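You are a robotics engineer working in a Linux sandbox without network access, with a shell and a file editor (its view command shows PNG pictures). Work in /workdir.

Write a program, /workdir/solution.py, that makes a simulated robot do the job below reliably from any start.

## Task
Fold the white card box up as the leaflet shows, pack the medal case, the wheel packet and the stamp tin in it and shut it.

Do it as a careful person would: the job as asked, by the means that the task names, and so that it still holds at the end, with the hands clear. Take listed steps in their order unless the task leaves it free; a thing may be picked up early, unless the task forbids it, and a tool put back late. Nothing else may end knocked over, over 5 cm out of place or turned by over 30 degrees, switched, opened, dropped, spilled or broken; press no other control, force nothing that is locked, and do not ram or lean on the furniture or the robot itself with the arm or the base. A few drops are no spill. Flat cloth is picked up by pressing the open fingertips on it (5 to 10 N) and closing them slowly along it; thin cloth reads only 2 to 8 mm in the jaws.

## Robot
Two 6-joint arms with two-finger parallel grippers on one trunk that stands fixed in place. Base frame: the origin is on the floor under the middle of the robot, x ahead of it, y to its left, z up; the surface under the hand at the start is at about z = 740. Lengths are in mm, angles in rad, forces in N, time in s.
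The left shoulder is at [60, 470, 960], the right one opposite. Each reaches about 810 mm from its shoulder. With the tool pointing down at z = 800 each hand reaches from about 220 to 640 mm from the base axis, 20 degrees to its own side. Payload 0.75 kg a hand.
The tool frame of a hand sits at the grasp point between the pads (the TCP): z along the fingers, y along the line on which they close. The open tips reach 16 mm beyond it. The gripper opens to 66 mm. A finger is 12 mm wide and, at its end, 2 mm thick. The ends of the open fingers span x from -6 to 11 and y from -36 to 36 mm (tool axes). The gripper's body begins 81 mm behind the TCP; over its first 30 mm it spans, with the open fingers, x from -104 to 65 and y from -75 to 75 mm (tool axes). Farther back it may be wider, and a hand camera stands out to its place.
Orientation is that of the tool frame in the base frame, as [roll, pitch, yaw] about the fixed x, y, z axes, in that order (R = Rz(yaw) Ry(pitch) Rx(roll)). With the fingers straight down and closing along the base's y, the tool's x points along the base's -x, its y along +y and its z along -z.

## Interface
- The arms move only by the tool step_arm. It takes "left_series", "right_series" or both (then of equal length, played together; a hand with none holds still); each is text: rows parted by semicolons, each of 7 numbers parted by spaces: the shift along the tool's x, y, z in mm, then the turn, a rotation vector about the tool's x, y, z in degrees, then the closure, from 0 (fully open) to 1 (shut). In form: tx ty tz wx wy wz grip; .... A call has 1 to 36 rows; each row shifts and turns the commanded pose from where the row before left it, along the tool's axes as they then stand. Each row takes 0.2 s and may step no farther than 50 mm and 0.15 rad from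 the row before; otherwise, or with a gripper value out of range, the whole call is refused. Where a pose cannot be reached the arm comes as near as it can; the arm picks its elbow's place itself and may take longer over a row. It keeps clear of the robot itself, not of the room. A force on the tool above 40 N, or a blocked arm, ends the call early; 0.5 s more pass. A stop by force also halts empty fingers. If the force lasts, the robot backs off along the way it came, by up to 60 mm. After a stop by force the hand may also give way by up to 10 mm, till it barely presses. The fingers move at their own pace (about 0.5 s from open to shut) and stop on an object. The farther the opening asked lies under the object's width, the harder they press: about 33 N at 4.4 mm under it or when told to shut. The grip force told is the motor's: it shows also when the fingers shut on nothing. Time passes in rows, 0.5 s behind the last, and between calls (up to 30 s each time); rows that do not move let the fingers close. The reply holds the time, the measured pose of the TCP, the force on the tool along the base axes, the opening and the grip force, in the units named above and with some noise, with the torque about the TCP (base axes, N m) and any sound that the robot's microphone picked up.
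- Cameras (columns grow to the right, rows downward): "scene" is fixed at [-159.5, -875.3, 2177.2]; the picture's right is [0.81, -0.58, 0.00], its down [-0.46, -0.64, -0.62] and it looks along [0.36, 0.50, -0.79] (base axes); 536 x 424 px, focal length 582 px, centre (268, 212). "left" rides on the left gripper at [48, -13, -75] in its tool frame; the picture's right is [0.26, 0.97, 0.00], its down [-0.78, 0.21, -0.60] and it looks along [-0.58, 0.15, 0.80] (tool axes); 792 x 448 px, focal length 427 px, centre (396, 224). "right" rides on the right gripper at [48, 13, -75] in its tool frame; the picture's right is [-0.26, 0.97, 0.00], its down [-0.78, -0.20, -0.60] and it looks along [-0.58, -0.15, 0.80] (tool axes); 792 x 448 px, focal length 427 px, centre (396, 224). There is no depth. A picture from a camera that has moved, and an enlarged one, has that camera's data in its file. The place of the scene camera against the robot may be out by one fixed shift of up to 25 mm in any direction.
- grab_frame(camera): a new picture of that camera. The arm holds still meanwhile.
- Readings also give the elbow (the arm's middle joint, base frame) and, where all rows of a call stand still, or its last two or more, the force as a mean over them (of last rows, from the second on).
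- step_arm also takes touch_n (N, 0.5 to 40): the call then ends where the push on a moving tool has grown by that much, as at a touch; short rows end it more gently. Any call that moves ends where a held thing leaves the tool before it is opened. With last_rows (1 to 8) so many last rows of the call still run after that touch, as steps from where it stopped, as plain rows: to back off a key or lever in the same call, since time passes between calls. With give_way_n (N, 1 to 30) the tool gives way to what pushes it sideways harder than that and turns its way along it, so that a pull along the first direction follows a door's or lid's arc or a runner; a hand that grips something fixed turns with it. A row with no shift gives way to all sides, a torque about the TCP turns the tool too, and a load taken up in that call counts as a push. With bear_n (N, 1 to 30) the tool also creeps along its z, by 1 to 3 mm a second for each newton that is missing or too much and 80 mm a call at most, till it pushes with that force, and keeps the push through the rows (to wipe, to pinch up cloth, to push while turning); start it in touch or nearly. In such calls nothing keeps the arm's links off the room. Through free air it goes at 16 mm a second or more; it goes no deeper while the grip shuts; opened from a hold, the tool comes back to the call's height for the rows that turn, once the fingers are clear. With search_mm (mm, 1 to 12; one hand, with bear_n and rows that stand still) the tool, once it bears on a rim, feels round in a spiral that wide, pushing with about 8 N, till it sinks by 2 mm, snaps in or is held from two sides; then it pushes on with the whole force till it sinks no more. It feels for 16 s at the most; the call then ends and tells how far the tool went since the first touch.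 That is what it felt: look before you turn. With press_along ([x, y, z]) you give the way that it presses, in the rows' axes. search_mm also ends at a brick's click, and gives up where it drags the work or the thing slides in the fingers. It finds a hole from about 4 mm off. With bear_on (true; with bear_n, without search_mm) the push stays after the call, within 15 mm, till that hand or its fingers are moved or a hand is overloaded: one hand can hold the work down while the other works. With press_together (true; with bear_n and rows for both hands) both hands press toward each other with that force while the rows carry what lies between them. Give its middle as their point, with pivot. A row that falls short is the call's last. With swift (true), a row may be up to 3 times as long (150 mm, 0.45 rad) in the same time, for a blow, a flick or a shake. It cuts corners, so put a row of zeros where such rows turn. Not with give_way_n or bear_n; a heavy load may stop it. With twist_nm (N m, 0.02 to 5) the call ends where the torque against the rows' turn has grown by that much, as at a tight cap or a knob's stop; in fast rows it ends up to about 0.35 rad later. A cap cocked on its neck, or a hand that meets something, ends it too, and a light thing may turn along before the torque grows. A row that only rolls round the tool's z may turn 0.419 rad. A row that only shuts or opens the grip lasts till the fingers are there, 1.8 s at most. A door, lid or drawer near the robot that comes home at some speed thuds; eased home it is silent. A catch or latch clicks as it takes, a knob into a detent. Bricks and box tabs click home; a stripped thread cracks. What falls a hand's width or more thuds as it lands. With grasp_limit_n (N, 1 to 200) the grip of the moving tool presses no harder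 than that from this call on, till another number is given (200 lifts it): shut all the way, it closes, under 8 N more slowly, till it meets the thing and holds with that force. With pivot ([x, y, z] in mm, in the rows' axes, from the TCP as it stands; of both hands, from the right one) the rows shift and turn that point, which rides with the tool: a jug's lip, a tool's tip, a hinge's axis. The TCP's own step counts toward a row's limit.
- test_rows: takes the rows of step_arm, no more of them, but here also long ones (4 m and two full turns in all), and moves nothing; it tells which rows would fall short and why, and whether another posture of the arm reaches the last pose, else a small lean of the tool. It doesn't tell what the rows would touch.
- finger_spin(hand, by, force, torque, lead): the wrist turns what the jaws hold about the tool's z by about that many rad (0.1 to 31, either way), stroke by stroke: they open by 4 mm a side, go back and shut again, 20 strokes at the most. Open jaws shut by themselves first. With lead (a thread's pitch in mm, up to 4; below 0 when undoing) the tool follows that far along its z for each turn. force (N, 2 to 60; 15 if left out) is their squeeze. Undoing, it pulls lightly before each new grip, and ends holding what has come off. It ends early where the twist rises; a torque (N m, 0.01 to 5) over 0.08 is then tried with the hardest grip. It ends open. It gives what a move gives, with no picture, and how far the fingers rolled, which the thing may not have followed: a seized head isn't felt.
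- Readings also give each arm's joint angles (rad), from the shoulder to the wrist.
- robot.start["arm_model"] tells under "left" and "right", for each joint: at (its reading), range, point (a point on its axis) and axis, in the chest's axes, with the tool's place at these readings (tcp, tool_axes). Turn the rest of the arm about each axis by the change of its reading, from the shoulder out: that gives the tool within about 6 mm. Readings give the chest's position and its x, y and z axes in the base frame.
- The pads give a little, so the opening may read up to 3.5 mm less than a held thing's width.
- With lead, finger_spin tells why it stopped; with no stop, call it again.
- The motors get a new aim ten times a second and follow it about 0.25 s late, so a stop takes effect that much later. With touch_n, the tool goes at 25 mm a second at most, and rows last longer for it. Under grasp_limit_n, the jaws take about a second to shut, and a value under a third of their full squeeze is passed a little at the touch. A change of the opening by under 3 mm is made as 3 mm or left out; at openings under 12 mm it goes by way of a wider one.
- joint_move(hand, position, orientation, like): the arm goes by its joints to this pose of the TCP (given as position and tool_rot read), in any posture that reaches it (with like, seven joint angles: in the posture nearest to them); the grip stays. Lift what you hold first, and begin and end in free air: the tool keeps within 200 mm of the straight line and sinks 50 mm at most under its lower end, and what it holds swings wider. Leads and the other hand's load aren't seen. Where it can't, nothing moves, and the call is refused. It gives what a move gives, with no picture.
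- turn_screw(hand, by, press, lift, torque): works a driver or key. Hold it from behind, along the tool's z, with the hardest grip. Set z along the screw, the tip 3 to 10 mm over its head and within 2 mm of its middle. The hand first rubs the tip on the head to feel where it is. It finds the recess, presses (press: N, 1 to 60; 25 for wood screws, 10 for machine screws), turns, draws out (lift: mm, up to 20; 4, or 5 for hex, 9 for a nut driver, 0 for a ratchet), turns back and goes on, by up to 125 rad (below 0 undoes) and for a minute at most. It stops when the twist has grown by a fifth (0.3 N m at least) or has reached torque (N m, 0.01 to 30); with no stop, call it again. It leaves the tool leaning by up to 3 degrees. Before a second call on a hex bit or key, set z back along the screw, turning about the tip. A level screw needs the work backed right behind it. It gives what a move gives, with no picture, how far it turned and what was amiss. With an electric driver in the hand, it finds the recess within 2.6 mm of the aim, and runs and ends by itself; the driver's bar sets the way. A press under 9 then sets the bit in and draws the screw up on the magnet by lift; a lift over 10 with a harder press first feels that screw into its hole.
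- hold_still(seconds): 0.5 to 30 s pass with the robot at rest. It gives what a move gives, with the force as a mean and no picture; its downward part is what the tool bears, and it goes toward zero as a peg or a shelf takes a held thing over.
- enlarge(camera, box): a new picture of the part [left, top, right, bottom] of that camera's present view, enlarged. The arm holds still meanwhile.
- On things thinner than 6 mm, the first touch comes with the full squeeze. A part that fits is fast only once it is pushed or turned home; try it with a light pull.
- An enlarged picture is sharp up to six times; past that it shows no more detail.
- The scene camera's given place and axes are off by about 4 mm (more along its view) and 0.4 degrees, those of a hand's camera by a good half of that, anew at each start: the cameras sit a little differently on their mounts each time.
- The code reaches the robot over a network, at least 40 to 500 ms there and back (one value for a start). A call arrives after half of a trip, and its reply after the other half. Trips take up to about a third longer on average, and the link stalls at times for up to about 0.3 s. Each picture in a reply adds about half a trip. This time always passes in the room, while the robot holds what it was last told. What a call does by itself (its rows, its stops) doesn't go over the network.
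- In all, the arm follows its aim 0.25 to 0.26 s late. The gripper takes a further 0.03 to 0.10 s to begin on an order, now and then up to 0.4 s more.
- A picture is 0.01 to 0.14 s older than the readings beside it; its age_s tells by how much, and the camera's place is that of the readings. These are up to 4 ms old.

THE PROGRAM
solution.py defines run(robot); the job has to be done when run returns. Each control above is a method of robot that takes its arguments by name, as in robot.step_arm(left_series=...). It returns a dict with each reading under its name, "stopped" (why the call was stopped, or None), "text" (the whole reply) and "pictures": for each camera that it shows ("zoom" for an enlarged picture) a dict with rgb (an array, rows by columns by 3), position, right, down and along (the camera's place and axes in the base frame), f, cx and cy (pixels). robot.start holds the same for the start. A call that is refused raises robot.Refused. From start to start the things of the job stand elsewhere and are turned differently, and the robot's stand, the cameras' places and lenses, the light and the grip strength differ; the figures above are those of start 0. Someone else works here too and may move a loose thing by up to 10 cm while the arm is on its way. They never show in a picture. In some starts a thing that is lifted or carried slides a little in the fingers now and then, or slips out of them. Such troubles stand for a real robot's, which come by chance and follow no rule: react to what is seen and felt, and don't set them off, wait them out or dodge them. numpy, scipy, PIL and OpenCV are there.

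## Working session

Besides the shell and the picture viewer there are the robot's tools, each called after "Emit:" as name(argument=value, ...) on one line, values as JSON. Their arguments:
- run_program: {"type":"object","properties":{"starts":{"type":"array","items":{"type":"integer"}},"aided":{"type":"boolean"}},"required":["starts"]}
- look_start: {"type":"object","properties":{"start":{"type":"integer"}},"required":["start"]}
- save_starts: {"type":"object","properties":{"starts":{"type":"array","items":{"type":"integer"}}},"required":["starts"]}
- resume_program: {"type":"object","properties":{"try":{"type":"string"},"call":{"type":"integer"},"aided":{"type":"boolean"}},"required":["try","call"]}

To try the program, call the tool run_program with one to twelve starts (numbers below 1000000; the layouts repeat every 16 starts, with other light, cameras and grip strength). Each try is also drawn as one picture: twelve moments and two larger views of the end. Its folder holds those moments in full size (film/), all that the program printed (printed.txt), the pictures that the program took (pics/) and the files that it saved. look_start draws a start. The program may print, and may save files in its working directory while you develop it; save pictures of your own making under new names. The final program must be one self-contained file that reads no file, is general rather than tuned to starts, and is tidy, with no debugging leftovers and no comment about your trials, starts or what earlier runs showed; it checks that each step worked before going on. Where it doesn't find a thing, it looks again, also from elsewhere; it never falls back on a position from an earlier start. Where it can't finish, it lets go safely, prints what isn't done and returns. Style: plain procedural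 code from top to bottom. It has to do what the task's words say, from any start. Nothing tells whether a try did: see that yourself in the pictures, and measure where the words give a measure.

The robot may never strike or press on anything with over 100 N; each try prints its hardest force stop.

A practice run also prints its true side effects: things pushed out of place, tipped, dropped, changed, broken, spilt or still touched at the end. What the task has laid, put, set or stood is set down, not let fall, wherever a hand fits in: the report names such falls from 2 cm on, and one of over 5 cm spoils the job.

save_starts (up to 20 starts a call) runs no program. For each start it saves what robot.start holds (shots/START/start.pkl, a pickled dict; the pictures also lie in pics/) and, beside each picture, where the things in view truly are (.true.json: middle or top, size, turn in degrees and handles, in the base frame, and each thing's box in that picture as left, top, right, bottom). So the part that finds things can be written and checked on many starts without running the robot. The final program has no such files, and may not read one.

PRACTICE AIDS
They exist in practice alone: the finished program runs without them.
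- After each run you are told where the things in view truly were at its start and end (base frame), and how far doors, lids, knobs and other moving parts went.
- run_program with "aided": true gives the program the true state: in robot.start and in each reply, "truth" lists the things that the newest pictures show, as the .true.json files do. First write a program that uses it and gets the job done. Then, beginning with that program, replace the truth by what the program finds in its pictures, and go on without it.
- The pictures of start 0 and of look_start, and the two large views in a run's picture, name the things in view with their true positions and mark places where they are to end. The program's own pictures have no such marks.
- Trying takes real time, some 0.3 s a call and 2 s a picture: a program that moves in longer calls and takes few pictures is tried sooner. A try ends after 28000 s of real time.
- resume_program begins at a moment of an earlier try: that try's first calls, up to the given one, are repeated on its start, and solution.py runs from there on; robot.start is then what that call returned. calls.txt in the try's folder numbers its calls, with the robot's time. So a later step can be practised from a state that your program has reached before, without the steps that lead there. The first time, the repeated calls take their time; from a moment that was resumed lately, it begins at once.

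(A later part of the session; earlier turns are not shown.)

```bash
cd /workdir; cat src/c_vision.py src/d_room.py src/g_look.py
```

```text
# ---------------------------------------------------------------- cameras


def project(camera, points):
    place, R, f, cx, cy = camera
    d = (points - place) @ R
    depth = np.maximum(d[..., 2], 1.0)
    return np.stack([cx - 0.5 + f * d[..., 0] / depth, cy - 0.5 + f * d[..., 1] / depth], -1)


def sample(image, uv):
    return cv2.remap(image, uv[..., 0].astype('f4'), uv[..., 1].astype('f4'), cv2.INTER_LINEAR)


def read_pose(hand):
    reply = state['reply']
    return (vec(*reply[hand + '_position']), Rotation.from_euler('xyz', reply[hand + '_tool_rot']).as_matrix())


def read_joints(hand):
    coarse = np.delete(state['reply'][hand + '_joint angles'], 2)
    return inverse(hand, *read_pose(hand), like=coarse, strict=False)


def take_view(name, window=None):
    """A new picture, with what is needed to work out where it was taken from."""
    robot = state['robot']
    if window is None:
        picture = robot.grab_frame(camera=name)['pictures'][name]
    else:
        picture = robot.enlarge(camera=name, box=window)['pictures']['zoom']
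    rgb = cv2.GaussianBlur(picture['rgb'].astype('f4'), (0, 0), 0.8)
    R = Rotation.from_matrix(np.column_stack([picture['right'], picture['down'], picture['along']])).as_matrix()
    view = {'name': name, 'rgb': rgb, 'lens': (picture['f'], picture['cx'], picture['cy']),
            'place': vec(*picture['position']), 'axes': R}
    if name in HANDS:
        p, T = read_pose(name)
        view.update(joints=read_joints(name), place=T.T @ (view['place'] - p), axes=T.T @ R)
    bright = cv2.morphologyEx(rgb.max(2), cv2.MORPH_CLOSE, np.ones((9, 9)))
    view['clear'] = cv2.erode((bright > 0.42 * np.percentile(bright, 85)).astype('f4'), np.ones((3, 3)))
    return view


def weight_loads(q):
    """About the torques (N m) that the arm's weight puts on the shoulder, the elbow and the wrist."""
    wrist = 0.6 * np.sin(q[1] + q[2] + q[4] * np.cos(q[3]))
    elbow = 3.3 * np.sin(q[1] + q[2]) + wrist
    return 5.5 * np.sin(q[1] + 0.2) + elbow, elbow, wrist


def joint_error(q, errors):
    """What to add to the joint readings: a fixed offset each, and a sag that grows with the load."""
    top, elbow, wrist = weight_loads(q)
    return errors[6:12] + vec(0, errors[12] * (top - 7), errors[13] * (elbow - 3), 0, errors[14] * wrist, 0)


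def view_camera(view, errors=None):
    """The camera of a view, corrected by the errors of its mount and of the arm's joint readings."""
    errors = state['errors'][view['name']] if errors is None else errors
    place, R = view['place'] + errors[:3], rot(errors[3:6]) @ view['axes']
    if view['name'] in HANDS:
        p, T = forward(view['name'], view['joints'] + joint_error(view['joints'], errors))
        place, R = p + T @ place, T @ R
    return (place, R) + view['lens']


def whiteness(view):
    """+1 on white card, -1 on the wooden table, 0 where the robot hides both."""
    rgb, clear = view['rgb'], view['clear']
    ratio = (rgb[..., 2] + 5) / (rgb[..., 0] + 5)
    seen = ratio[(clear > 0) & (ratio < 1.25)]
    limit = np.clip(np.mean(np.percentile(seen, [8, 92])), 0.55, 0.75) if seen.size else 0.65
    return np.clip((ratio - limit) * 8, -1, 1).astype('f4') * clear


def table_grid(step):
    y, x = np.meshgrid(np.arange(-760, 760, step), np.arange(60, 860, step))
    return np.stack([x, y, np.full(x.shape, TABLE + CARD)], -1).astype(float)


def search_blank(view):
    """Best match of the flat blank's outline anywhere on the table: (x, y, yaw) and its score."""
    step, half = 4.0, 76
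    grid = table_grid(step)
    image = np.pad(sample(whiteness(view), project(view_camera(view), grid)), half)
    best, middle = (-1.0, None), vec(0, 68, 0)
    for yaw in np.radians(np.arange(0, 360, 3)):
        shape = np.zeros((2 * half + 1, 2 * half + 1), 'u1')
        for panel in PANELS.values():
            corners = (np.pad(panel[3], ((0, 0), (0, 1))) - middle) @ rot_z(yaw).T
            cv2.fillPoly(shape, [np.round((corners[:, 1::-1] / step + half) * 16).astype('i4')], 1, shift=4)
        ring = np.ones((7, 7), 'u1')
        template = 2.0 * shape - cv2.dilate(shape, ring) - 0.85 * cv2.erode(shape, ring)
        score = cv2.matchTemplate(image, template.astype('f4'), cv2.TM_CCORR) / np.abs(template).sum()
        at = np.unravel_index(score.argmax(), score.shape)
        if score[at] > best[0]:
            best = score[at], vec(*(grid[at] - rot_z(yaw) @ middle)[:2], wrap(yaw))
    return best[1], best[0]


def match_edges(view, camera, points, outward, along, reach):
    """Look across each edge point for the step from card to something darker."""
    uv = project(camera, points)
    t = project(camera, points + along) - uv
    n = np.c_[t[:, 1], -t[:, 0]] / (np.linalg.norm(t, axis=1)[:, None] + 1e-9)
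    n *= np.sign(((project(camera, points + outward) - uv) * n).sum(1))[:, None]
    s = np.arange(-reach - 2, reach + 2.1, 0.5)
    lines = uv[:, None] + s[:, None] * n[:, None]
    blue, clear = sample(view['rgb'][..., 2], lines), sample(view['clear'], lines) > 0.99
    fall = (blue[:, :-2] - blue[:, 2:]) * clear[:, :-2] * clear[:, 2:]
    k, i = np.clip(fall.argmax(1), 1, fall.shape[1] - 2), np.arange(len(uv))
    a, b, c = fall[i, k - 1], fall[i, k], fall[i, k + 1]
    offset = s[k + 1] + 0.5 * np.clip(0.5 * (a - c) / (a - 2 * b + c - 1e-6), -1, 1)
    found = (b > 6) & (a > 0) & (c > 0) & (np.abs(offset) < reach + 0.5)
    return uv + offset[:, None] * n, n, found


def match_flat(view, box, swing):
    """Tie the flat blank's outline to a view whose aim may be off by swing (rad); None if that fails."""
    R, origin = box_frame(box)
    local = EDGE_PLACE[EDGE_CUT] + CARD * UP
    points, outward, open_edge = local @ R.T + origin, EDGE_NORMAL[EDGE_CUT] @ R.T, ~EDGE_SLIT[EDGE_CUT]
    place, A, *lens = view_camera(view)
    white = cv2.GaussianBlur(whiteness(view), (0, 0), 2.5)
    tilts = np.arange(-swing, swing + 1e-6, 5 / lens[0])
    best = (-1e9, None)
    for roll in np.arange(-round(swing / 0.04), round(swing / 0.04) + 1) * 0.04:
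        turns = np.array([A @ vec(a, b, roll) for a in tilts for b in tilts])
        aims = Rotation.from_rotvec(turns).as_matrix() @ A
        score = sum(sign * sample(white, project((place, aims, *lens), (points - 4 * sign * outward)[open_edge])).sum(1)
                    for sign in (1, -1))
        if score.max() > best[0]:
            best = score.max(), turns[score.argmax()]

    def camera(x):
        return (place + x[:3], rot(x[3:] / 200) @ A, *lens)

    x = np.r_[0, 0, 0, best[1] * 200]
    for reach in (20, 14, 10, 6, 4, 3, 3):
        uv, n, found = match_edges(view, camera(x), points, outward, np.cross(UP, outward), reach)
        found &= open_edge | (reach < 8)
        if found.sum() < 60:
            return None
        fit = least_squares(lambda x: np.r_[((project(camera(x), points[found]) - uv[found]) * n[found]).sum(1),
                                            0.02 * x[:3]], x, loss='cauchy', f_scale=max(0.5, reach / 6))
        x = fit.x
    good = np.flatnonzero(found)[np.abs(fit.fun[:-3]) < 1.2]
    if len(good) < max(60, 0.85 * found.sum()):
        return None
    tie = {key: view[key] for key in view if key not in ('rgb', 'clear')}
    tie.update(points=local[good], uv=uv[good], normals=n[good])
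    return tie


ERROR_SPREAD = np.r_[2.5, 2.5, 2.5, np.radians([0.2, 0.2, 0.2, 1.0, 0.3, 0.4, 1.5, 1.5, 4.0, 0.1, 0.1, 0.3])]
SCENE_SPREAD = np.r_[15, 15, 15, np.radians([0.5, 0.5, 0.5])]


def adjust(ties):
    """Solve for the blank's place and the errors of all cameras and joints; False if the ties disagree."""
    scale = np.r_[50, 50, 0.2, SCENE_SPREAD, ERROR_SPREAD, ERROR_SPREAD]

    def unpack(x):
        x = x * scale
        return state['box'] + x[:3], {'scene': x[3:9], 'left': x[9:24], 'right': x[24:]}

    def misfits(x):
        box, errors = unpack(x)
        R, origin = box_frame(box)
        return [((project(view_camera(t, errors[t['name']]), t['points'] @ R.T + origin) - t['uv'])
                 * t['normals']).sum(1) for t in ties]

    x = np.r_[0, 0, 0, state['errors']['scene'], state['errors']['left'], state['errors']['right']] / scale
    fit = least_squares(lambda x: np.concatenate([m * np.sqrt(40 / len(m)) for m in misfits(x)] + [x]), x,
                        loss='soft_l1')
    agree = max(np.sqrt(np.mean(m ** 2)) for m in misfits(fit.x)) < 2.0 and np.abs(fit.x).max() < 6
    if agree:
        state['box'], state['errors'] = unpack(fit.x)
    return agree


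# ---------------------------------------------------------------- seeing the goods, the leaflet and the bare table

COLOURS = {'wheel packet': (0, 14, 0.55), 'stamp tin': (118, 50, 0.28), 'medal case': (232, 36, 0.22)}


def coloured(view, hue, tolerance, saturation):
    """Pixels within tolerance (degrees) of a hue that have at least this saturation."""
    h, s, v = cv2.split(cv2.cvtColor(view['rgb'] / 255, cv2.COLOR_RGB2HSV))
    return ((np.abs((h - hue + 180) % 360 - 180) < tolerance) & (s > saturation) & (s * v > 0.03)).astype('u1')


def symmetry(name):
    """How often a good looks the same in one full turn."""
    return 4 if GOODS[name][0] == GOODS[name][1] else 2


def good_corners(name, place):
    """The corners of a good; its place is the middle of its underside and its yaw."""
    corners = np.array([[x, y, z] for z in (0, 1) for x in (-0.5, 0.5) for y in (-0.5, 0.5)])
    return place[:3] + corners * GOODS[name] @ rot_z(place[3]).T


def fill(mask, uv):
    cv2.fillPoly(mask, [np.round(np.clip(uv, -9e3, 9e3) * 16).astype('i4')], 1, shift=4)
    return mask


def climb(score, x, ways, sizes):
    """Step from x along the ways, by ever smaller steps, for as long as the score grows."""
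    best = score(x)
    for size in sizes:
        before = -np.inf
        while best > before:
            before = best
            for step in np.vstack([ways, -ways]) * size:
                value = score(x + step)
                if value > best:
                    best, x = value, x + step
    return x


def find_good(view, name, floor=TABLE):
    """The place of a good that lies at the height floor, and how well (0 to 1) the picture bears that out."""
    camera, size, grid = view_camera(view), GOODS[name], table_grid(4.0)
    grid[..., 2] = floor + size[2] / 2
    found = cv2.morphologyEx(coloured(view, *COLOURS[name]), cv2.MORPH_OPEN, np.ones((2, 2)))
    plan = cv2.morphologyEx(sample(found, project(camera, grid)), cv2.MORPH_CLOSE, np.ones((5, 5)))
    count, labels, stats, _ = cv2.connectedComponentsWithStats(plan)
    misfit = np.abs(np.log(stats[1:, 4] * 16 / (1.4 * size[0] * size[1])))
    if count < 2 or misfit.min() > 1.5:
        return None, 0.0
    middle = grid[labels == 1 + misfit.argmin()].mean(0)
    around = project(camera, middle + (size[0] / 2 + 25) * np.array([level(a) for a in range(0, 360, 30)]))
    pixels = cv2.findNonZero(found * fill(np.zeros_like(found), around))
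    blob = fill(np.zeros_like(found), cv2.convexHull(pixels)[:, 0])
    votes = np.where(blob, 1, -view['clear']).astype('f4')

    def outline(place):
        uv = project(camera, good_corners(name, place)).astype('f4')
        return fill(np.zeros_like(found), cv2.convexHull(uv)[:, 0])

    def score(place):
        return votes[outline(place).view(bool)].sum()

    place = max((vec(*middle[:2], floor, yaw) for yaw in np.radians(np.arange(0, 180, 10))), key=score)
    place = climb(score, place, np.diag([1, 1, 0, 0.02])[[0, 1, 3]], (8, 4, 2, 1, 0.5))
    return place, (outline(place) & blob).sum() / (outline(place) | blob).sum()


def table_map(views, images):
    """The mean of images, one for each view, over the table; 0 where no view shows it."""
    grid, total, weight = table_grid(4.0), 0.0, 1e-6
    for view, image in zip(views, images):
        uv = project(view_camera(view), grid)
        total, weight = total + sample(image * view['clear'], uv), weight + sample(view['clear'], uv)
    return total / weight


def card_gaps(points, box):
    """How far points lie from the card, seen from above, were it at the place box with its lid laid flat."""
    R, origin = box_frame(box)
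    Q, t, _ = card_shape({'tilt': 0, 'back': 0, 'lid': 0})
    return gaps((points - origin) @ R * [1, 1, 0], Q, t, PANEL_LOW, PANEL_HIGH).min(1)


def find_leaflet(views):
    """The leaflet as a block that leans back from its foot, the line where the table turns white behind the blank."""
    grid = table_grid(4.0)
    white = table_map(views, [whiteness(view) for view in views])
    white[(card_gaps(grid.reshape(-1, 3), state['box']).reshape(white.shape) < 6) | (grid[..., 0] < 380)] = 0
    offsets = np.stack(np.meshgrid(*[np.arange(-60, 61) * 4.0] * 2, [0], indexing='ij'), -1)[:, :, 0]
    best = (0.25, [])
    for yaw in np.radians(np.arange(-44, 45, 2)):
        depth, side, _ = np.moveaxis(offsets @ rot_z(yaw), -1, 0)
        template = 2.0 * ((depth > 0) & (depth < 24) & (abs(side) < 200)) - ((abs(depth) < 24) & (abs(side) < 225))
        score = cv2.filter2D(white, -1, template / np.abs(template).sum(), borderType=cv2.BORDER_CONSTANT)
        if score.max() > best[0]:
            foot = grid[np.unravel_index(score.argmax(), score.shape)]
            best = score.max(), [(rot_z(yaw) @ rot_y(0.5), foot, vec(0, -208, 0), vec(160, 208, 340))]
    return best[1]


def find_table(views):
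    """Points on the table that are well away from its edges and from strange things."""
    grid = table_grid(4.0)
    points = grid.reshape(-1, 3)
    table = table_map(views, [coloured(view, 32, 12, 0.33) for view in views]).ravel() > 0.6
    table |= card_gaps(points, state['box']) < 10
    for place in state['goods'].values():
        table |= np.linalg.norm(points - place[:3], axis=1) < 75
    table = cv2.morphologyEx(table.reshape(grid.shape[:2]).astype('u1'), cv2.MORPH_CLOSE, np.ones((5, 5)))
    inside = cv2.distanceTransform(table, cv2.DIST_L2, 3) * 4 > 80
    return grid[::5, ::5][inside[::5, ::5]] - CARD * UP


# ---------------------------------------------------------------- looking


def camera_pose(hand, target, distance, heading, tilt, roll=0.0):
    """Pose that aims the hand's camera at target; the fingers lean by tilt toward heading (rad)."""
    R = rot_z(heading) @ rot_y(-tilt) @ rot_z(roll) @ axes(-UP, Y)
    s = SIDE[hand]
    return target - R @ (distance * vec(-0.58, 0.15 * s, 0.80) + vec(48, -13 * s, -75)), R, 66.0, NO_PUSH


def aim_camera(hand, target, distance, heading):
    """Bring the hand's camera to look down at target, as nearly toward heading as it can."""
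    options = [(6 * abs(turn) + 10 * abs(tilt + 0.05) + 0.04 * farther, (distance + farther, heading + turn, tilt))
               for turn in np.arange(-1.5, 1.6, 0.25) for tilt in (-0.35, -0.2, -0.05, 0.1, 0.25)
               for farther in (0, 50, 100)]
    shapes = [card_shape({})]
    option = choose(hand, options, lambda each: [(raised(camera_pose(hand, target, *each), height), shapes)
                                                 for height in (0, -35)], body_now(other_hand(hand)))[1]
    if option is None:
        park(hand)
    else:
        travel(hand, camera_pose(hand, target, *option))


def view_of(hand, target, distance):
    """A picture of target by a hand's camera, from the side of that hand's shoulder."""
    way = target - shoulder(hand)
    aim_camera(hand, target, distance, np.arctan2(way[1], way[0]))
    wait(0.5)
    return take_view(hand)


def zoomed_scene(scene, centre, radius):
    """An enlarged scene picture of the space round centre."""
    uv = project(view_camera(scene), centre + radius * np.array([level(a) for a in range(0, 360, 30)]))
    low, high = np.maximum(uv.min(0), 0), np.minimum(uv.max(0), scene['rgb'].shape[1::-1])
    return take_view('scene', [int(v) for v in (*low, *high)])


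def calibration_pose(hand, taken, rng):
    """A pose that shows the blank from a posture as unlike those already taken as may be."""
    R, origin = box_frame(state['box'])
    options = []
    for tries in range(6000):
        target = origin + R @ vec(rng.uniform(-40, 40), rng.uniform(-60, 200), 0)
        pose = camera_pose(hand, target, rng.uniform(260, 400 + tries / 30), rng.uniform(-np.pi, np.pi),
                           rng.uniform(0, 0.8), rng.uniform(-np.pi, np.pi))
        (x, y, z), q = pose[0], inverse(hand, *pose[:2])
        if q is not None and q[4] > 0.35 and abs(q[3]) < 1.2 and abs(q[5]) < 2.3 and z > 880 and 270 < x < 470 \
                and SIDE[hand] * y > -150 and (pose[1] @ vec(-0.58, 0, 0.8))[2] < -0.72 + tries / 40000:
            unlike = min((np.linalg.norm((q - other) * [2, 2, 2, 1.5, 1.5, 0.7]) for other in taken), default=z)
            options.append((unlike, pose))
            if len(options) == 25:
                break
    if not options:
        raise Trouble('the %s hand cannot see the blank' % hand)
    return max(options, key=lambda each: each[0])[1]


def find_blank():
    """Find the flat blank in the scene picture, with the arms in other places if they hide it."""
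    best = (0.0,)
    for x, y in ((330, 450), (250, 680), (300, 220)):
        for hand in HANDS:
            travel(hand, (vec(x, y * SIDE[hand], 1010), axes(-UP, Y), 66.0, NO_PUSH))
        scene = take_view('scene')
        box, score = search_blank(scene)
        best = max(best, (score, box, scene), key=lambda each: each[0])
        if score > 0.55:
            break
    if best[0] < 0.25:
        raise Trouble('the blank is not to be seen')
    state['box'] = best[1]
    R, origin = box_frame(state['box'])
    return best[2], zoomed_scene(best[2], origin + R @ vec(0, 68, 0), 280)


def calibrate():
    """Find the errors of the cameras and of the joint readings from views of the flat blank; gives these views."""
    views, rng = list(find_blank()), np.random.default_rng(0)
    ties = [tie for tie in [match_flat(views[1], state['box'], 0.008)] if tie]
    for hand in HANDS:
        park(other_hand(hand))
        taken, matched = [], 0
        while matched < 7 and len(taken) < 12:
            travel(hand, calibration_pose(hand, taken, rng))
            taken.append(state['aim'][hand])
            wait(0.5)
            views.append(take_view(hand))
            tie = match_flat(views[-1], state['box'], 0.16 if matched < 2 else 0.06)
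            if tie and adjust(ties + [tie]):
                ties.append(tie)
                matched += 1
                state['aim'] = {each: joints_now(each) for each in HANDS}
        if matched < 4:
            raise Trouble('the %s camera does not make out the blank' % hand)
    return views


def seek_good(name, views=()):
    """Find a good in these views, or else by looking where it last lay and then all over the table."""
    last = state['goods'].pop(name, None)
    targets = ([] if last is None else [last[:3]]) + [vec(x, y, TABLE) for x in (470, 340, 600)
                                                      for y in (-400, 400, -150, 150)]
    best = max((find_good(view, name) for view in views), key=lambda each: each[1], default=(None, 0.0))
    if best[0] is not None:
        targets.insert(0, best[0][:3])
    while targets and best[1] < 0.8:
        target = targets.pop(0)
        hand = 'left' if target[1] > 0 else 'right'
        park(other_hand(hand))
        place, quality = find_good(view_of(hand, target, 360), name)
        if quality > best[1] + 0.02:
            best = place, quality
            targets.insert(0, place[:3])
    if best[1] < 0.45:
        raise Trouble('the %s is not to be seen' % name)
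    state['goods'][name] = best[0]


def survey():
    """Calibrate, and find the blank, the leaflet, the goods and the free table."""
    views = calibrate()
    for hand in HANDS[::-1]:
        views += [view_of(hand, vec(x, y * SIDE[hand], TABLE), 450) for x, y in ((600, 110), (500, 450))]
    state['leaflet'] = find_leaflet(views)
    for name in GOODS:
        seek_good(name, views[-4:] + views[:1])
    state['table'] = find_table(views)
    state['way'], state['wheel side'] = np.sign([np.cos(state['box'][2]), state['goods']['wheel packet'][1]])
    state['lid hand'], state['front hand'] = HANDS[::int(state['way'])]


def look(hands=None):
    """Measure anew where the box is and how it is folded."""
    R, origin = box_frame(state['box'])
    hands = hands or (state['lid hand'], state['front hand'])
    for hand in hands:
        end = 1 if hand == state['lid hand'] else -1
        aim_camera(hand, origin + R @ vec(0, 40 + 70 * end, 30), 380, state['box'][2] - end * np.pi / 2)
    if state['adrift'] and not state['holder']:
        anchor()
    wait(0.5)
    state['views'] = [take_view(hand) for hand in hands]
    fit_box(state['views'])
```

```bash
cd /workdir; W=200 tool/br.sh 077 1 | grep -E '^#[5678] '; ls runs/077_start3/pics | tail -42 | grep png | tr '\n' ' '; grep -n "grab" runs/077_start3/calls.txt | tail -14 | cut -c1-60; awk '/^#21 /,/^#22 /' runs/077_start3/log.txt | cut -c1-100; cat tool/vis.py
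```

```text
#5 raise the side walls t=767 [c7] > l=16 T=15 x=406 > s-=82 b=-4 l=21 T=0
#6 fold the ears in t=857 > x=414 yaw=12 [c5 from 19] > s+=79 fe+=93
#7 fold the ears in t=971 [c5] > s-=79 fe-=94
#8 fold the ears in t=1062 > x=406 yaw=-0 [c6 from 18] > be+=90
623_left.png 624_right.png 643_left.png 644_right.png 655_left.png 656_right.png 660_left.png 664_left.png 668_left.png 676_left.png 682_left.png 686_right.png 693_right.png 699_right.png 703_right.png 710_right.png 716_right.png 721_left.png 722_right.png 742_left.png 743_right.png 603:603 1812.9 s grab_frame
607:607 1818.3 s grab_frame
614:614 1840.3 s grab_frame
620:620 1850.3 s grab_frame
624:624 1860.8 s grab_frame
631:631 1881.7 s grab_frame
637:637 1891.6 s grab_frame
641:641 1899.5 s grab_frame
648:648 1920.1 s grab_frame
654:654 1929.5 s grab_frame
658:658 1938.9 s grab_frame
659:659 1939.2 s grab_frame
679:679 1992.9 s grab_frame
680:680 1993.2 s grab_frame
#21 pack the wheel packet t=1792 
    1802 r[-89 -399 254] e[1 6 -2] 66.0 | dx=-0
    1805 l[208 305 107] e[-2 4 -5] 66.0 |
    1808 l[208 305 43] e[-1 3 -2] 66.0 |
  (wheel packet off [-5. -12. -27.])
    1809 r[-89 -399 254] e[1 6 -2] 66.0 |
    1810 l[205 291 107] e[-1 -1 -1] 66.0 |
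    1813 l[205 291 43] e[0 -1 -1] 66.0 |
  (wheel packet off [17. -11. 1.])
    1814 r[-89 -399 254] e[1 6 -2] 66.0 |
    1816 l[228 292 107] e[0 2 -3] 66.0 |
    1818 l[228 292 43] e[1 1 -2] 66.0 |
  (wheel packet off [18. -11. 1.])
    1821 l[229 292 7] e[-2 0 1] 66.0 |
    1824 l[229 292 7] e[-2 0 -1] 39.1 |
    1828 l[229 292 33] e[-3 0 0] 39.1 |
    1840 l[-19 33 86] e[0 0 0] 39.1 |
    1842 l[-1 33 86] e[-1 -1 1] 39.1 |
    1845 l[-1 33 20] e[-1 -1 1] 39.1 |
    1846 l[-1 33 10] e[0 0 0] 39.1 |
    1847 l[-1 33 10] e[0 1 -2] 46.2 |
    1850 l[-1 33 85] e[1 1 2] 46.2 |
#22 pack the stamp tin t=1850 
from lib import *
import pickle
np.set_printoptions(precision=2,suppress=True,linewidth=200)
def unslim(v):
    raw=cv2.imdecode(v['png'],1); rgb=cv2.GaussianBlur(raw.astype('f4'),(0,0),.8)
    bright=cv2.morphologyEx(rgb.max(2),cv2.MORPH_CLOSE,np.ones((9,9)))
    return {**v,'raw':raw,'rgb':rgb,'clear':cv2.erode((bright>0.42*np.percentile(bright,85)).astype('f4'),np.ones((3,3)))}
def out(im,name='s'): cv2.imwrite('/workdir/pics/%s.png'%name,np.clip(im,0,255).astype('u1')[...,::-1])
```

```bash
cd /workdir; awk '/^#9 /,/^#10 /' runs/077_start1/log.txt | cut -c1-110 | head -14;  python3 -c "
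import cv2,numpy as np,glob
fs=['runs/077_start3/pics/%s_left.png'%n for n in (660,668,676,682)]
ims=[cv2.resize(cv2.imread(f),None,fx=.6,fy=.6,interpolation=cv2.INTER_AREA) for f in fs]
cv2.imwrite('pics/s.png',np.vstack([np.hstack(ims[:2]),np.hstack(ims[2:])]))"
```

```text
#9 fold the ears in t=1175 
 [c7]
    1184 r[40 -43 110] e[1 0 2] 55.9 |
    1188 r[40 -43 14] e[-1 2 3] 55.9 |
    1190 r[40 -43 3] e[-1 0 0] 55.9 |
    1194 l[-152 107 79] e[3 -2 5] 0.0 |
    1197 l[-152 107 19] e[4 -5 4] 0.0 |
   !stop t=1203 stopped in row 28 (left hand): the force on the tool passed its limit at 40 N (the readings ar
    1203 l[-136 117 5] e[0 0 0] 0.0 | be-=4
Trying to fold the ears in: stopped in row 28 (left hand): the force on the tool passed its limit at 40 N (the
    1205 l[-136 117 5] e[-7 1 0] 20.4 | be-=6 s-=81 dx=4 dy=-3
    1207 l[-126 127 36] e[4 -2 7] 21.8 | be-=1
    1210 l[-115 138 82] e[3 -2 9] 21.8 | dyaw=1
    1212 r[40 -43 4] e[0 -1 0] 65.9 |
```

View /workdir/pics/s.png

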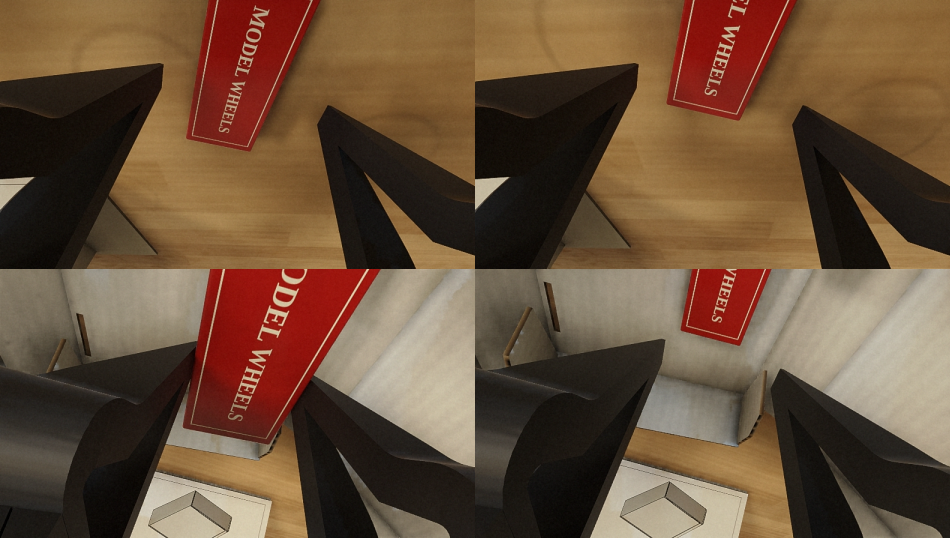

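```bash
cd /workdir; awk '/^#24 /,/^#25 /' runs/077_start4/log.txt | cut -c1-130 | head -12; awk '/^#24 /,/^#25 /' runs/077_start12/log.txt | cut -c1-130 | head -17;  awk '/^#24 /,/^#25 /' runs/077_start10/log.txt | cut -c1-130 | head -10; head -12 runs/077_start14/log.txt | tail -3| cut -c1-150; awk '/^#1 /,/^#2 /' runs/077_start14/log.txt | cut -c1-130 | head -9; head -c 2500 dev/old/x_close_071.py
```

```text
#24 shut the lid t=1888 
    1893 r[3 -132 90] e[1 -1 1] 0.0 |
    1895 r[4 -94 42] e[4 -3 3] 0.0 | t=39 f=50 dy=17
    1896 r[3 -85 42] e[1 -2 -1] 0.0 | f=43 dy=32
    1902 l[3 268 69] e[-3 -3 0] 66.1 | fl=57 l=6 b=22 dx=9 dy=36 dyaw=-8
    1905 l[3 178 34] e[17 20 5] 66.1 | l=30 f=70 fl=88 b=-0 dx=21 dy=8
    1910 l[4 117 69] e[18 16 5] 66.1 | f=96 l=48 fe-=118 fl=70 fe+=128 s-=73 dx=44 dy=-26 dyaw=-4
   !stop t=1912 stopped in row 11 (left hand): the force on the tool passed its limit at 40 N (the readings are from after the
    1912 l[39 109 73] e[0 0 0] 66.1 r[28 -112 39] e[0 0 0] 0.0 | f=121 l=44 fe-=151 b=2 s-=43 dx=58 dy=-52
Trying to shut the lid: stopped in row 11 (left hand): the force on the tool passed its limit at 40 N (the readings are from after
    1913 l[39 109 73] e[1 2 -1] 66.1 | l=42 fl=73 b=3
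    1915 l[37 136 92] e[2 -1 11] 66.1 | f=85 l=22 fe-=96 fl=64 fe+=94 s-=65 b=26 s+=65 dy=-26
#24 shut the lid t=2103 
    2108 r[3 -132 90] e[2 2 2] 0.0 |
    2110 r[3 -94 42] e[5 3 6] 0.0 | i=56 t=67 f=36 fe+=94 fe-=97 s+=85
    2111 r[3 -85 42] e[7 -1 5] 0.0 | t=70 fe+=98 fe-=102 s+=88 s-=86 dy=5
    2116 l[3 267 70] e[-1 -3 4] 65.9 | fe+=100
    2120 l[4 177 35] e[0 -1 3] 65.9 |
    2124 l[3 116 69] e[4 1 1] 65.9 | l=28 b=68 fe-=104
    2127 l[3 75 67] e[2 0 -2] 65.9 r[3 -85 42] e[7 -1 5] 0.0 | b=90 l=34 fe+=103 fe-=105
    2129 l[3 61 54] e[4 3 1] 65.9 | i=55 b=94 l=53 fe+=109 be+=121 be-=130 w+=32 s+=84
    2132 l[4 61 54] e[6 2 2] 65.9 r[3 -110 56] e[1 -2 -3] 0.0 | i=47 t=46 f=32 be-=115 fe+=94 fe-=97 s-=82
    2133 l[3 59 49] e[6 1 4] 65.9 | l=57 be-=118 w+=24 dx=3 dy=3
    2136 l[3 59 49] e[8 0 7] 65.9 r[4 -72 56] e[1 -6 -3] 0.0 | i=52 t=62 b=96 f=57 fl=73 l=51 fe+=105 be+=133 fe-=107 be-=130 w+=2
    2137 l[3 57 40] e[13 -1 18] 65.9 | fl=81 l=49 be+=137 be-=134 w+=30 dx=8 dy=-3
    2140 l[3 57 40] e[12 -3 9] 65.9 r[3 -97 70] e[0 -3 -4] 0.0 | i=48 fl=33 b=95 t=47 f=44 l=63 be+=116 be-=115 fe-=97 fe+=94 s+=8
    2141 l[4 57 31] e[12 -3 16] 65.9 | fl=20 l=66
    2169 l[3 104 95] e[3 1 1] 65.9 r[3 -131 119] e[-1 -1 -3] 0.0 | l=50 b=60 be-=88 be+=94 w+=17 fl=-6 f=42 s+=83 s-=83 dx=6 dy=1
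    2173 l[-44 272 251] e[5 2 3] 65.9 | l=47 b=56
#24 shut the lid t=2057 
    2062 r[4 -132 90] e[-2 1 2] 0.0 |
    2064 r[3 -94 42] e[3 -2 6] 0.0 | t=47 f=57 dy=13
    2065 r[3 -85 42] e[1 2 4] 0.0 | f=53 dy=28
    2071 l[3 267 70] e[5 0 6] 66.0 | f=67 w-=93 fl=65 l=32 b=1 dx=23 dy=18 dyaw=-14
    2074 l[3 177 35] e[10 7 2] 66.0 | t=44 w-=90 f=94 l=16 fe+=123 fe-=120 fl=98 s-=81 dx=25 dy=-6 dyaw=-12
    2079 l[4 117 69] e[-4 -5 2] 66.0 | i=6 t=68 f=110 fe-=156 fl=86 s-=60 fe+=156 s+=59 b=13 dx=23 dy=-66 dyaw=-11
    2082 l[4 75 67] e[-6 -5 -1] 66.0 r[3 -85 42] e[-3 10 5] 0.0 | l=22 s-=72 b=7 fe-=100 f=80 s+=73 dx=16 dy=-110
    2084 l[4 61 54] e[-4 -4 1] 66.0 | l=37 s-=76 fl=94 b=0 fe-=107 t=71 f=83 s+=77 dy=-119
    2087 l[4 61 54] e[-2 -4 1] 66.0 r[4 -110 56] e[-2 1 2] 0.0 | l=31 i=4 fe-=98 f=64 t=45 b=4 dx=19 dy=-122
    166 r[-225 -265 254] e[1 -2 0] 65.9 |
    167 l[74 514 205] e[0 0 3] 65.9 |
    171 l[113 569 254] e[-2 1 3] 65.9 |
#1 clear_way t=176 
    178 l[113 569 254] e[-2 1 3] 65.9 |
    183 r[-233 -154 106] e[2 -1 2] 65.9 |
    185 r[-233 -154 42] e[3 -2 3] 65.9 |
    187 l[113 569 254] e[-2 1 3] 65.9 |
   !t=191 right hand out of reach, approached as far as the arm can: row 16 (row 16: the arm would meet the robot's body
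    191 r[-478 -140 205] e[47 46 -8] 65.9 |
Trying to put the stamp tin aside: an arm fell short of its aim.
    195 r[-431 -95 197] e[60 17 -7] 65.9 |
def over(name,tops,targets,spots,F,low=55,Hf=14):
    t0=time.time(); a0=state['folds'].get(name,0)
    cost,P,tg,T,grip=plan_push(name,[a0,(a0+tops[-1])/2,tops[-1]],targets,spots,state['folds'])
    H=other_hand(P); print(name,'cost %.1f'%cost,P,tg,np.round(T[:,2],2),grip[0],np.round(grip[1][:,2],2),round(time.time()-t0,1))
    hold=lambda z=3,f=0,fx=NO_PUSH: hold_pose(grip,z,fx-f*UP)
    def arc(a,f=0,up=0):
        p,i,_=poke({**state['folds'],name:a},name,tg,T); return at(p+up*UP,T,0,f*i)
    go(H,hold(100)); go(P,arc(a0-12,0,80))
    both(6,**{H:[hold(10)],P:[arc(a0-12,0,20)]}); trim(H,P)
    both(3,**{H:[hold(),hold(3,Hf)],P:[arc(a0-12)]}); a=a0
    par=PANELS[name][0]
    for top in tops:
        o='  '
        for b in np.linspace(a,top,4)[1:]:
            move(P,*[arc(c,F) for c in np.linspace(a,b,4)],step=4); a=b; o+=' %d:%s'%(b,ff(name,par))
        still(25); move(P,*[arc(c,0) for c in np.linspace(top,low,8)],step=5); a=low; print(o,'rest',ff(name,par),true_box())
    both(6,**{H:[hold(),hold(100)],P:[arc(low,0,80)]})
    cheat()
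def tool(t): return axes(lean(t,Y),Y)
def low(y,z,t,op,fy=0,fz=0): return pad_at(vec(0,y,z),tool(t),Y,op,vec(0,fy,fz))
def front_hold(H,P):
    sw=judge(P,[(pad_at(vec(0,-83,25),tool(0),Y,66),[]),(pad_at(vec(0,-83,40),tool(45),Y,66),[])])[1]
    cost,grip,_=choose_hold(H,[(0,vec(0,y,0)) for y in(40,60)],standing(state['folds']),sw); state['grip']=grip
def hold(z=3,f=0,fx=0): return hold_pose(state['grip'],z,-fx*Y-f*UP)
def out(c,a,r):
    a=np.radians(a); rad,i=-np.cos(a)*Y+np.sin(a)*UP,np.cos(a)*UP+np.sin(a)*Y; return vec(0,c,1.5)+r*rad-1.5*i,rad,i
def precrease(P='right',H='left',top=165,Hf=16):
    op=30; L=49.8; N=13; T=tool(6); c=-133
    def flat(o,h,f=0,dn=0): return pad_at(out(c,0,L+o)[0]+h*UP,T,Y,op,f*Y-dn*UP)
    def arc(a,f,t): p,r,i=out(c,a,L); return pad_at(p,T,Y,op,-f*r+t*i)
    def arc2(a,f):
        p,r,i=out(c,a,L); p=p-9*UP if a<=90 else out(c,a,L-9)[0]+(a-90)/90*4*UP
        if a<45: i=unit(i-r*(45-a)/30)
        return pad_at(p,T,Y,op,f*i)
    front_hold(H,P)
    go(H,hold(90)); go(P,flat(10,70))
    both(6,**{H:[hold(12)],P:[flat(10,12)]}); trim(H,P)
    both(3,**{H:[hold(),hold(3,Hf)],P:[flat(10,0),flat(10,0,0,9)]}); o='  dn %s'%err(P)
    both(3,**{H:[hold(3,Hf,6)],P:[flat(0,0,12,7)]}); o+=' in %s'%err(P)
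    both(3,**{H:[hold(3,Hf,N*.5)],P:[flat(0,0,N,4),flat(0,0,N,0)]}); o+=' un %s'%err(P)
    for a in(10,25,40,55,70,85): move(P,arc(a,N-a/10,min(a*.15,3)),step=3); o+=' %s'%ff(*W)
    both(3,**{
```

```bash
cd /workdir/tool; cat > t.py <<'EOF'
from ed import *
# poke: stay above the table, plan the outermost pose too
sub("""    return Q @ vec(*spot, -CARD / 2 - depth.max()) + t, Q[:, 2], np.linalg.norm(fingers[depth.argmax(), :2] - spot)""",
"""    place = np.maximum(Q @ vec(*spot, -CARD / 2 - depth.max()) + t, [-np.inf, -np.inf, 6])
    return place, Q[:, 2], np.linalg.norm(fingers[depth.argmax(), :2] - spot)""")
sub("""    start = state['folds'][name]
    course = [{**giving(angle), name: angle} for angle in np.linspace(start, top, 3)]
""","""    start = state['folds'][name]
    course = [{**giving(angle), name: angle} for angle in (start - 14, (start + top) / 2, top)]
""")
sub("free = max(start, sprung(top)) - 22","free = max(start - 14, sprung(top) - 22)")
sub("lambda angle: {'lid': np.interp(angle, (85, 115), (lid, 0))})","lambda angle: {'back': 0, 'lid': np.interp(angle, (80, 112), (lid, 0))})")
sub("for y in (215, 195, 240)]","for y in (205, 190, 225)]")
sub("steps, [(0, 20), (0, 40), (0, 60), (0, 108)]))[2]","steps, [(0, 25), (0, 35), (0, 45), (0, 15)]))[2]")
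sub("""    place = climb(score, place, np.diag([1, 1, 0, 0.02])[[0, 1, 3]], (8, 4, 2, 1, 0.5))
""","""    for sizes in ((8, 4), (8, 4, 2), (4, 2, 1, 0.5)):
        along, across, _ = rot_z(place[3]).T
        ways = [[*along, 0], [*across, 0]] + [[*(0.01 * size[0] * end * across), 0.02] for end in (-1, 0, 1)]
        place = climb(score, place, np.array(ways), sizes)
""")
sub("""    last = state['goods'].pop(name, None)
""","""    last = state['goods'].get(name)
""")
EOF
python3 t.py; ./mk.py lib; cat > t2.py <<'EOF'
from diag import *
import lib,time
for s in (4,7,10,12):
    state.clear(); state.update(pickle.load(open('/workdir/runs/077_start%d/state_13.pkl'%s,'rb')))
    hand=state['front hand']; shapes = [card_shape({'front': 90, 'top': 90, 'inner': 90}, NAMES)]
    def steps(_): return [(pose, shapes) for pose in (front_pad(20, 40, 0), tuck_pose(-25, 26), astride(-79, 17, -14, 30))]
    for y in (5,15,25,35,45,55):
        c,h,o,hold=plan_pair(hand,[(0,'a')],steps,[(0,y)])
        if hold: 
            sw=choose(hand,[(0,'a')],steps)[2]; Q,t,_=shapes[0]; sh=[(Q,t,np.where(standing(Q,t),3.,-99))]; q=inverse(other_hand(hand),*hold_pose(hold)[:2]); b=balls(other_hand(hand),q,hold[2])
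            print(s,y,'%.1f'%c,hold[1][:,2],hold[1][:,0],hold[2],'strain %.1f card %.1f other %.1f'%(strain(q),tightness(b,sh),tightness(b,[],sw)))
        else: print(s,y,c)
EOF
python3 t2.py
```

```text
4 5 inf
4 15 inf
4 25 30.6 [-0.   -0.64 -0.77] [ 0.    0.77 -0.64] 56.0 strain 0.4 card 10.1 other 13.7
4 35 14.6 [-0.   -0.64 -0.77] [ 0.    0.77 -0.64] 8.0 strain 0.4 card 0.0 other 3.8
4 45 7.0 [-0.   -0.64 -0.77] [ 0.    0.77 -0.64] 8.0 strain 0.5 card 0.0 other 0.0
4 55 7.0 [-0.   -0.64 -0.77] [ 0.    0.77 -0.64] 8.0 strain 0.5 card 0.0 other 0.0
7 5 inf
7 15 inf
7 25 32.1 [-0.   -0.64 -0.77] [ 0.    0.77 -0.64] 56.0 strain 2.3 card 7.7 other 13.7
7 35 14.7 [-0.   -0.64 -0.77] [ 0.    0.77 -0.64] 8.0 strain 0.9 card 0.0 other 3.8
7 45 6.6 [-0.   -0.64 -0.77] [ 0.    0.77 -0.64] 8.0 strain 0.4 card 0.0 other 0.0
7 55 6.6 [-0.   -0.64 -0.77] [ 0.    0.77 -0.64] 8.0 strain 0.5 card 0.0 other 0.0
10 5 inf
10 15 inf
10 25 inf
10 35 inf
10 45 inf
10 55 inf
12 5 inf
12 15 inf
12 25 32.6 [-0.   -0.64 -0.77] [ 0.    0.77 -0.64] 56.0 strain 0.5 card 9.1 other 13.7
12 35 16.6 [-0.   -0.64 -0.77] [ 0.    0.77 -0.64] 8.0 strain 0.5 card 0.0 other 3.8
12 45 9.0 [-0.   -0.64 -0.77] [ 0.    0.77 -0.64] 8.0 strain 0.5 card 0.0 other 0.0
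12 55 9.0 [-0.   -0.64 -0.77] [ 0.    0.77 -0.64] 8.0 strain 0.5 card 0.0 other 0.0
```

```bash
cd /workdir/tool; cat > t.py <<'EOF'
from ed import *
sub("steps, [(0, 25), (0, 35), (0, 45), (0, 15)]))[2]\n    press(other_hand(hand), hold)","steps, [(0, 42), (0, 48)]))[2]\n    press(other_hand(hand), hold, 18)")
sub("""PLATFORM = (np.eye(3), np.zeros(3), vec(-400, -600, 783), vec(175, 600, 833))
""","""PLATFORM = (np.eye(3), np.zeros(3), vec(-400, -600, 783), vec(175, 600, 833))
SHOULDERS = (np.eye(3), np.zeros(3), vec(-400, -560, 833), vec(140, 560, 1030))
""")
sub("zip(PLATFORM, *state","zip(PLATFORM, SHOULDERS, *state")
sub('"""The robot\'s platform, the leaflet','"""The robot\'s trunk, the leaflet')
sub("""    turn, tilt = grip
    T = rot_z(place[3] + turn) @ axes(lean(tilt, X), Y)
    return place[:3] + (6 + height) * UP - TIP""","""    turn, tilt, bank = grip
    T = rot_z(place[3] + turn) @ rot_x(np.radians(bank)) @ axes(lean(tilt, X), Y)
    return place[:3] + (6 + 0.35 * abs(bank) + height) * UP - TIP""")
sub("""    options = [(0.1 * abs(tilt), ((turn, tilt), goal + [0, 0, 0, flip - turn]))""","""    options = [(0.1 * abs(tilt) + 0.7 * abs(bank), ((turn, tilt, bank), goal + [0, 0, 0, flip - turn]))""")
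sub("for tilt in range(-40, 41, 10) for flip in (0, np.pi)]","for tilt in range(-40, 41, 10) for bank in (0, 12, -12) for flip in (0, np.pi)]")
EOF
python3 t.py; ./mk.py lib; cat > t2.py <<'EOF'
from diag import *
import time
state.update(pickle.load(open('/workdir/runs/077_start14/state_1.pkl','rb')))
for x in (180,200,220,240):
    r=[]
    for yaw in (0,30,60,90,-62):
        state['goods']['stamp tin']=vec(x,-392,740,np.radians(yaw)); t=time.time()
        p=plan_good('stamp tin',vec(450,-520,740,0)); r.append('%.0f'%p[0]+(' %s'%(p[2][0][1:],) if p[2] else ''))
    print(x,r,round(time.time()-t,1))
EOF
python3 t2.py; cd ..; python3 - <<'EOF'
import glob,re,json
for d in sorted(glob.glob('/workdir/runs/07[67]*')): print(d[-12:],end=' '); import os; print([f for f in os.listdir(d) if not f.endswith('.pkl')] if d.endswith('077_start14') else '',end='')
EOF
```

```text
180 ['inf', 'inf', 'inf', 'inf', 'inf'] 0.1
200 ['8 (-40, 0)', '39 (-40, 12)', 'inf', 'inf', 'inf'] 0.1
220 ['3 (-30, 0)', '5 (-30, 0)', '33 (-40, 12)', 'inf', '35 (-40, -12)'] 0.1
240 ['2 (-20, 0)', '2 (-20, 0)', '11 (-20, 12)', '22 (0, 12)', '11 (-20, -12)'] 0.1
s/076_start1 /076_start10 /076_start12 /076_start15 s/076_start3 s/076_start4 s/076_start5 s/076_start7 s/076_start8 s/076_start9 s/077_start1 /077_start10 /077_start12 /077_start14 ['log.txt', 'film', 'brief.txt', 'calls.txt', 'solution.py', 'printed.txt', 'pics', 'film.png']s/077_start3 s/077_start4 s/077_start7 
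```

```bash
cd /workdir/tool; cat > t.py <<'EOF'
from ed import *
fn('''
def behind_lid(height):
    """The open hand well behind the back wall, from where it can reach in under the lid."""
    p, *rest = closing_pose(state['folds']['back'], state['folds']['lid'], off=10)
    return p + box_frame(state['box'])[0] @ vec(0, 105 - state['folds']['back'] / 3, height), *rest


def plan_shutting():
    pusher = (behind_lid(50), closing_pose(state['folds']['back'], state['folds']['lid']), closing_pose(90, 28),
              closing_pose(90, 92), backed(closing_pose(90, 60), 60))
    stop = (front_tip(-135, 110, 40), front_tip(-83, 42, 45), front_tip(-70, 56, 30))
    return (max(judge(state[hand], [(pose, []) for pose in poses])[0]
                for hand, poses in (('lid hand', pusher), ('front hand', stop))),)
''',after='front_tip')
sub("""    first = closing_pose(back, lid, off=10)
    behind = (first[0] + box_frame(state['box'])[0] @ vec(0, 90, 15), *first[1:])
    travel(pusher, raised(behind, 20))
    move(pusher, behind, first)
""","""    travel(pusher, behind_lid(50))
    move(pusher, behind_lid(15), closing_pose(back, lid, off=10))
""")
sub('''    """The cost of the hardest of the three moves."""
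    before, cost = dict(state['goods']), 0.0
''','''    """The cost of the hardest of the moves that pack the box and shut it."""
    before, cost = dict(state['goods']), plan_shutting()[0]
''')
EOF
python3 t.py; ./mk.py lib; cat > t2.py <<'EOF'
from diag import *
import time,glob
for s,n in ((4,21),(7,20),(10,21),(12,21),(1,21),(3,21)):
    state.clear(); state.update(pickle.load(open('/workdir/runs/077_start%d/state_%d.pkl'%(s,n),'rb')))
    f=state['folds']
    print(s,state['box'],'shut %.1f'%plan_shutting()[0],['%.0f'%plan_good(n,slot(n))[0] for n in GOODS],[why(state['lid hand'],p,[]) for p in (behind_lid(50), closing_pose(f['back'], f['lid']), closing_pose(90, 28), closing_pose(90, 92), backed(closing_pose(90, 60), 60))],[why(state['front hand'],p,[]) for p in(front_tip(-135, 110, 40), front_tip(-83, 42, 45), front_tip(-70, 56, 30))])
    if s==7:
        print(state['goods']); here=state['box']
        for p in work_places()[:14]:
            state['box']=p; c=['%.0f'%plan_good(n,slot(n))[0] for n in GOODS],'%.0f'%plan_shutting(); state['box']=here; print('  ',p,c,plan_carry(p) is not None)
EOF
python3 t2.py
```

```text
4 [409.48 -15.21   0.01] shut 1.9 ['3', '0', '3'] ['1', '2', '2', '0', '0'] ['0', '0', '0']
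7 [427.58  10.59  -2.71] shut 9.5 ['31', '1', '6'] ['9', '10', '5', '2', '0'] ['6', '7', '3']
{'wheel packet': array([439.64, 443.1 , 740.  ,   0.01]), 'stamp tin': array([ 419.48, -366.11,  740.  ,    2.79]), 'medal case': array([ 317.42, -355.36,  740.  ,    1.22])}
   [410.    50.    -3.14] (['9', '5', '13'], '2') True
   [410.    85.    -3.14] (['9', '31', '31'], '2') True
   [410.    15.    -3.14] (['13', '1', '6'], '2') True
   [385.    50.    -3.14] (['9', '3', '9'], '2') True
   [435.    50.    -3.14] (['11', '7', '21'], '2') True
   [385.    85.    -3.14] (['9', '25', '27'], '2') True
   [385.    15.    -3.14] (['11', '0', '5'], '2') True
   [435.    85.    -3.14] (['9', '25', '36'], '2') True
   [435.    15.    -3.14] (['16', '2', '8'], '2') True
   [410.    50.     2.93] (['9', '10', '19'], '4') True
   [410.    50.    -2.93] (['9', '4', '11'], '2') True
   [410.   120.    -3.14] (['9', 'inf', 'inf'], '2') True
   [410.   -20.    -3.14] (['25', '0', '5'], '2') True
   [410.    85.     2.93] (['9', '30', '33'], '4') True
10 [361.08 -14.35   0.  ] shut 2.6 ['0', '8', '4'] ['1', '2', '3', '0', '0'] ['0', '1', '0']
12 [362.01 -47.33   0.  ] shut 2.6 ['3', '0', '2'] ['1', '2', '3', '0', '0'] ['0', '1', '0']
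1 [409.94 -16.65   0.  ] shut 1.9 ['3', '7', '3'] ['1', '2', '2', '0', '0'] ['0', '0', '0']
3 [413.92 -49.86   0.01] shut 1.9 ['7', '9', '12'] ['1', '2', '2', '0', '0'] ['0', '0', '0']
```

```bash
cd /workdir/tool; python3 - <<'EOF'
s=open('mk.py').read()
s=s.replace("r,n=opts.pop('from').split(':'); d=glob.glob('/workdir/runs/%03d_*'%int(r))[0]","r,st,n=opts.pop('from').split(':'); d='/workdir/runs/%03d_start%s'%(int(r),st)")
open('mk.py','w').write(s)
s=open('dbg.py').read()
s=s.replace("""'%s%s e%s %.1f'%(h[0],np.round((tips(pose_aimed(h))-o_)@R).astype(int),err(h),jaws(h))""","""'%s%s e%s %.1f'%(h[0],np.round((tips(pose_aimed(h))-o_)@R).astype(int),err(h),jaws(h))+(lambda F:' F%.0f'%F if F>22 else '')(np.linalg.norm(state['reply'][h+'_ft_force']))""")
open('dbg.py','w').write(s)
EOF
./mk.py cheat=True from=77:4:13
```

```text
resume 077_start4 ['400', '1152.9', 's', 'hold_still'] 1152.9
```

Emit:
resume_program(try="077_start4", call=400, aided=true)

```text
start 4: the program ran to its end; ended at 2031 s after 295 calls; force stops 0; side effects: none; picture: runs/078_start4/film.png
truly, at the start (base frame, mm): white card box middle [408.0, 31.0, 741.0], turned 29.0 degrees; medal case middle [399.0, -229.0, 750.0], turned -80.0 degrees; white card box inside top [407.0, 32.0, 743.0], turned 29.0 degrees; wheel packet middle [389.0, 464.0, 750.0], turned -15.0 degrees; stamp tin middle [528.0, -261.0, 749.0], turned 75.0 degrees; white card box back wall middle [357.0, 123.0, 741.0], turned to -0.0 degrees (shut 90.0, open 0.0); white card box lid middle [308.0, 211.0, 741.0], turned to -0.0 degrees (shut 90.0, open 0.0); white card box left back ear middle [260.0, 69.0, 741.0], turned to 0.0 degrees (shut 90.0, open 0.0); white card box left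 front ear middle [363.0, -117.0, 741.0], turned to -0.0 degrees (shut 90.0, open 0.0); white card box left lid wing middle [219.0, 165.0, 741.0], turned to 0.0 degrees (shut 90.0, open 0.0); white card box right back ear middle [454.0, 176.0, 741.0], turned to 0.0 degrees (shut 90.0, open 0.0); white card box left side middle [311.0, -23.0, 741.0], turned to 0.0 degrees (shut 90.0, open 0.0); white card box right lid wing middle [395.0, 262.0, 741.0], turned to 0.0 degrees (shut 90.0, open 0.0); white card box lid flap middle [262.0, 295.0, 741.0], turned to 0.0 degrees (shut 90.0, open 0.0); white card box front wall middle [459.0, -62.0, 741.0], turned to -0.0 degrees (shut 90.0, open 0.0); white card box wall top middle [472.0, -86.0, 741.0], turned to -0.0 degrees (shut 90.0, open 0.0)
truly, at the end (base frame, mm): white card box middle [382.0, -47.0, 741.0], turned 2.0 degrees; medal case middle [425.0, -67.0, 753.0], turned -86.0 degrees; white card box inside top [382.0, -45.0, 743.0], turned 2.0 degrees; wheel packet middle [356.0, -13.0, 753.0], turned 1.0 degrees; stamp tin middle [348.0, -70.0, 752.0], turned 1.0 degrees; white card box lid flap middle [380.0, 10.0, 944.0], turned to -5.7 degrees (shut 90.0, open 0.0); white card box wall top middle [385.0, -160.0, 780.0], turned to 64.2 degrees (shut 90.0, open 0.0); white card box inner wall middle [385.0, -136.0, 788.0], turned to 56.5 degrees (shut 90.0, open 0.0); white card box lid middle [379.0, 39.0, 852.0], turned to 55.7 degrees (shut 90.0, open 0.0); white card box left lid wing middle [298.0, 18.0, 849.0], turned to 90.0 degrees (shut 90.0, open 0.0); white card box left front ear middle [326.0, -124.0, 767.0], turned to 95.6 degrees (shut 90.0, open 0.0); white card box front wall middle [385.0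, -145.0, 759.0], turned to 46.7 degrees (shut 90.0, open 0.0); white card box right lid wing middle [461.0, 23.0, 849.0], turned to 92.0 degrees (shut 90.0, open 0.0); white card box back wall middle [379.0, 49.0, 761.0], turned to 53.0 degrees (shut 90.0, open 0.0); white card box left side middle [294.0, -50.0, 766.0], turned to 87.1 degrees (shut 90.0, open 0.0); white card box left back ear middle [319.0, 30.0, 767.0], turned to 87.7 degrees (shut 90.0, open 0.0)
truly, parts that move: white card box back wall turns from 90 (shut) to 0 (open) degrees: -0 at the start, -5 to 91 on the way, 53 at the end; white card box lid turns from 90 (shut) to 0 (open) degrees: -0 at the start, -0 to 90.1 on the way, 55.7 at the end; white card box left back ear turns from 90 (shut) to 0 (open) degrees: 0 at the start, -5.1 to 161.2 on the way, 87.7 at the end; white card box left front ear turns from 90 (shut) to 0 (open) degrees: -0 at the start, -1.7 to 159.3 on the way, 95.6 at the end; white card box left lid wing turns from 90 (shut) to 0 (open) degrees: 0 at the start, 0 to 150.8 on the way, 90 at the end; white card box right back ear turns from 90 (shut) to 0 (open) degrees: 0 at the start, -5.1 to 155.5 on the way, 89.4 at the end; white card box left side turns from 90 (shut) to 0 (open) degrees: 0 at the start, 0 to 92 on the way, 87.1 at the end; white card box right lid wing turns from 90 (shut) to 0 (open) degrees: 0 at the start, 0 to 153.8 on the way, 92 at the end
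```

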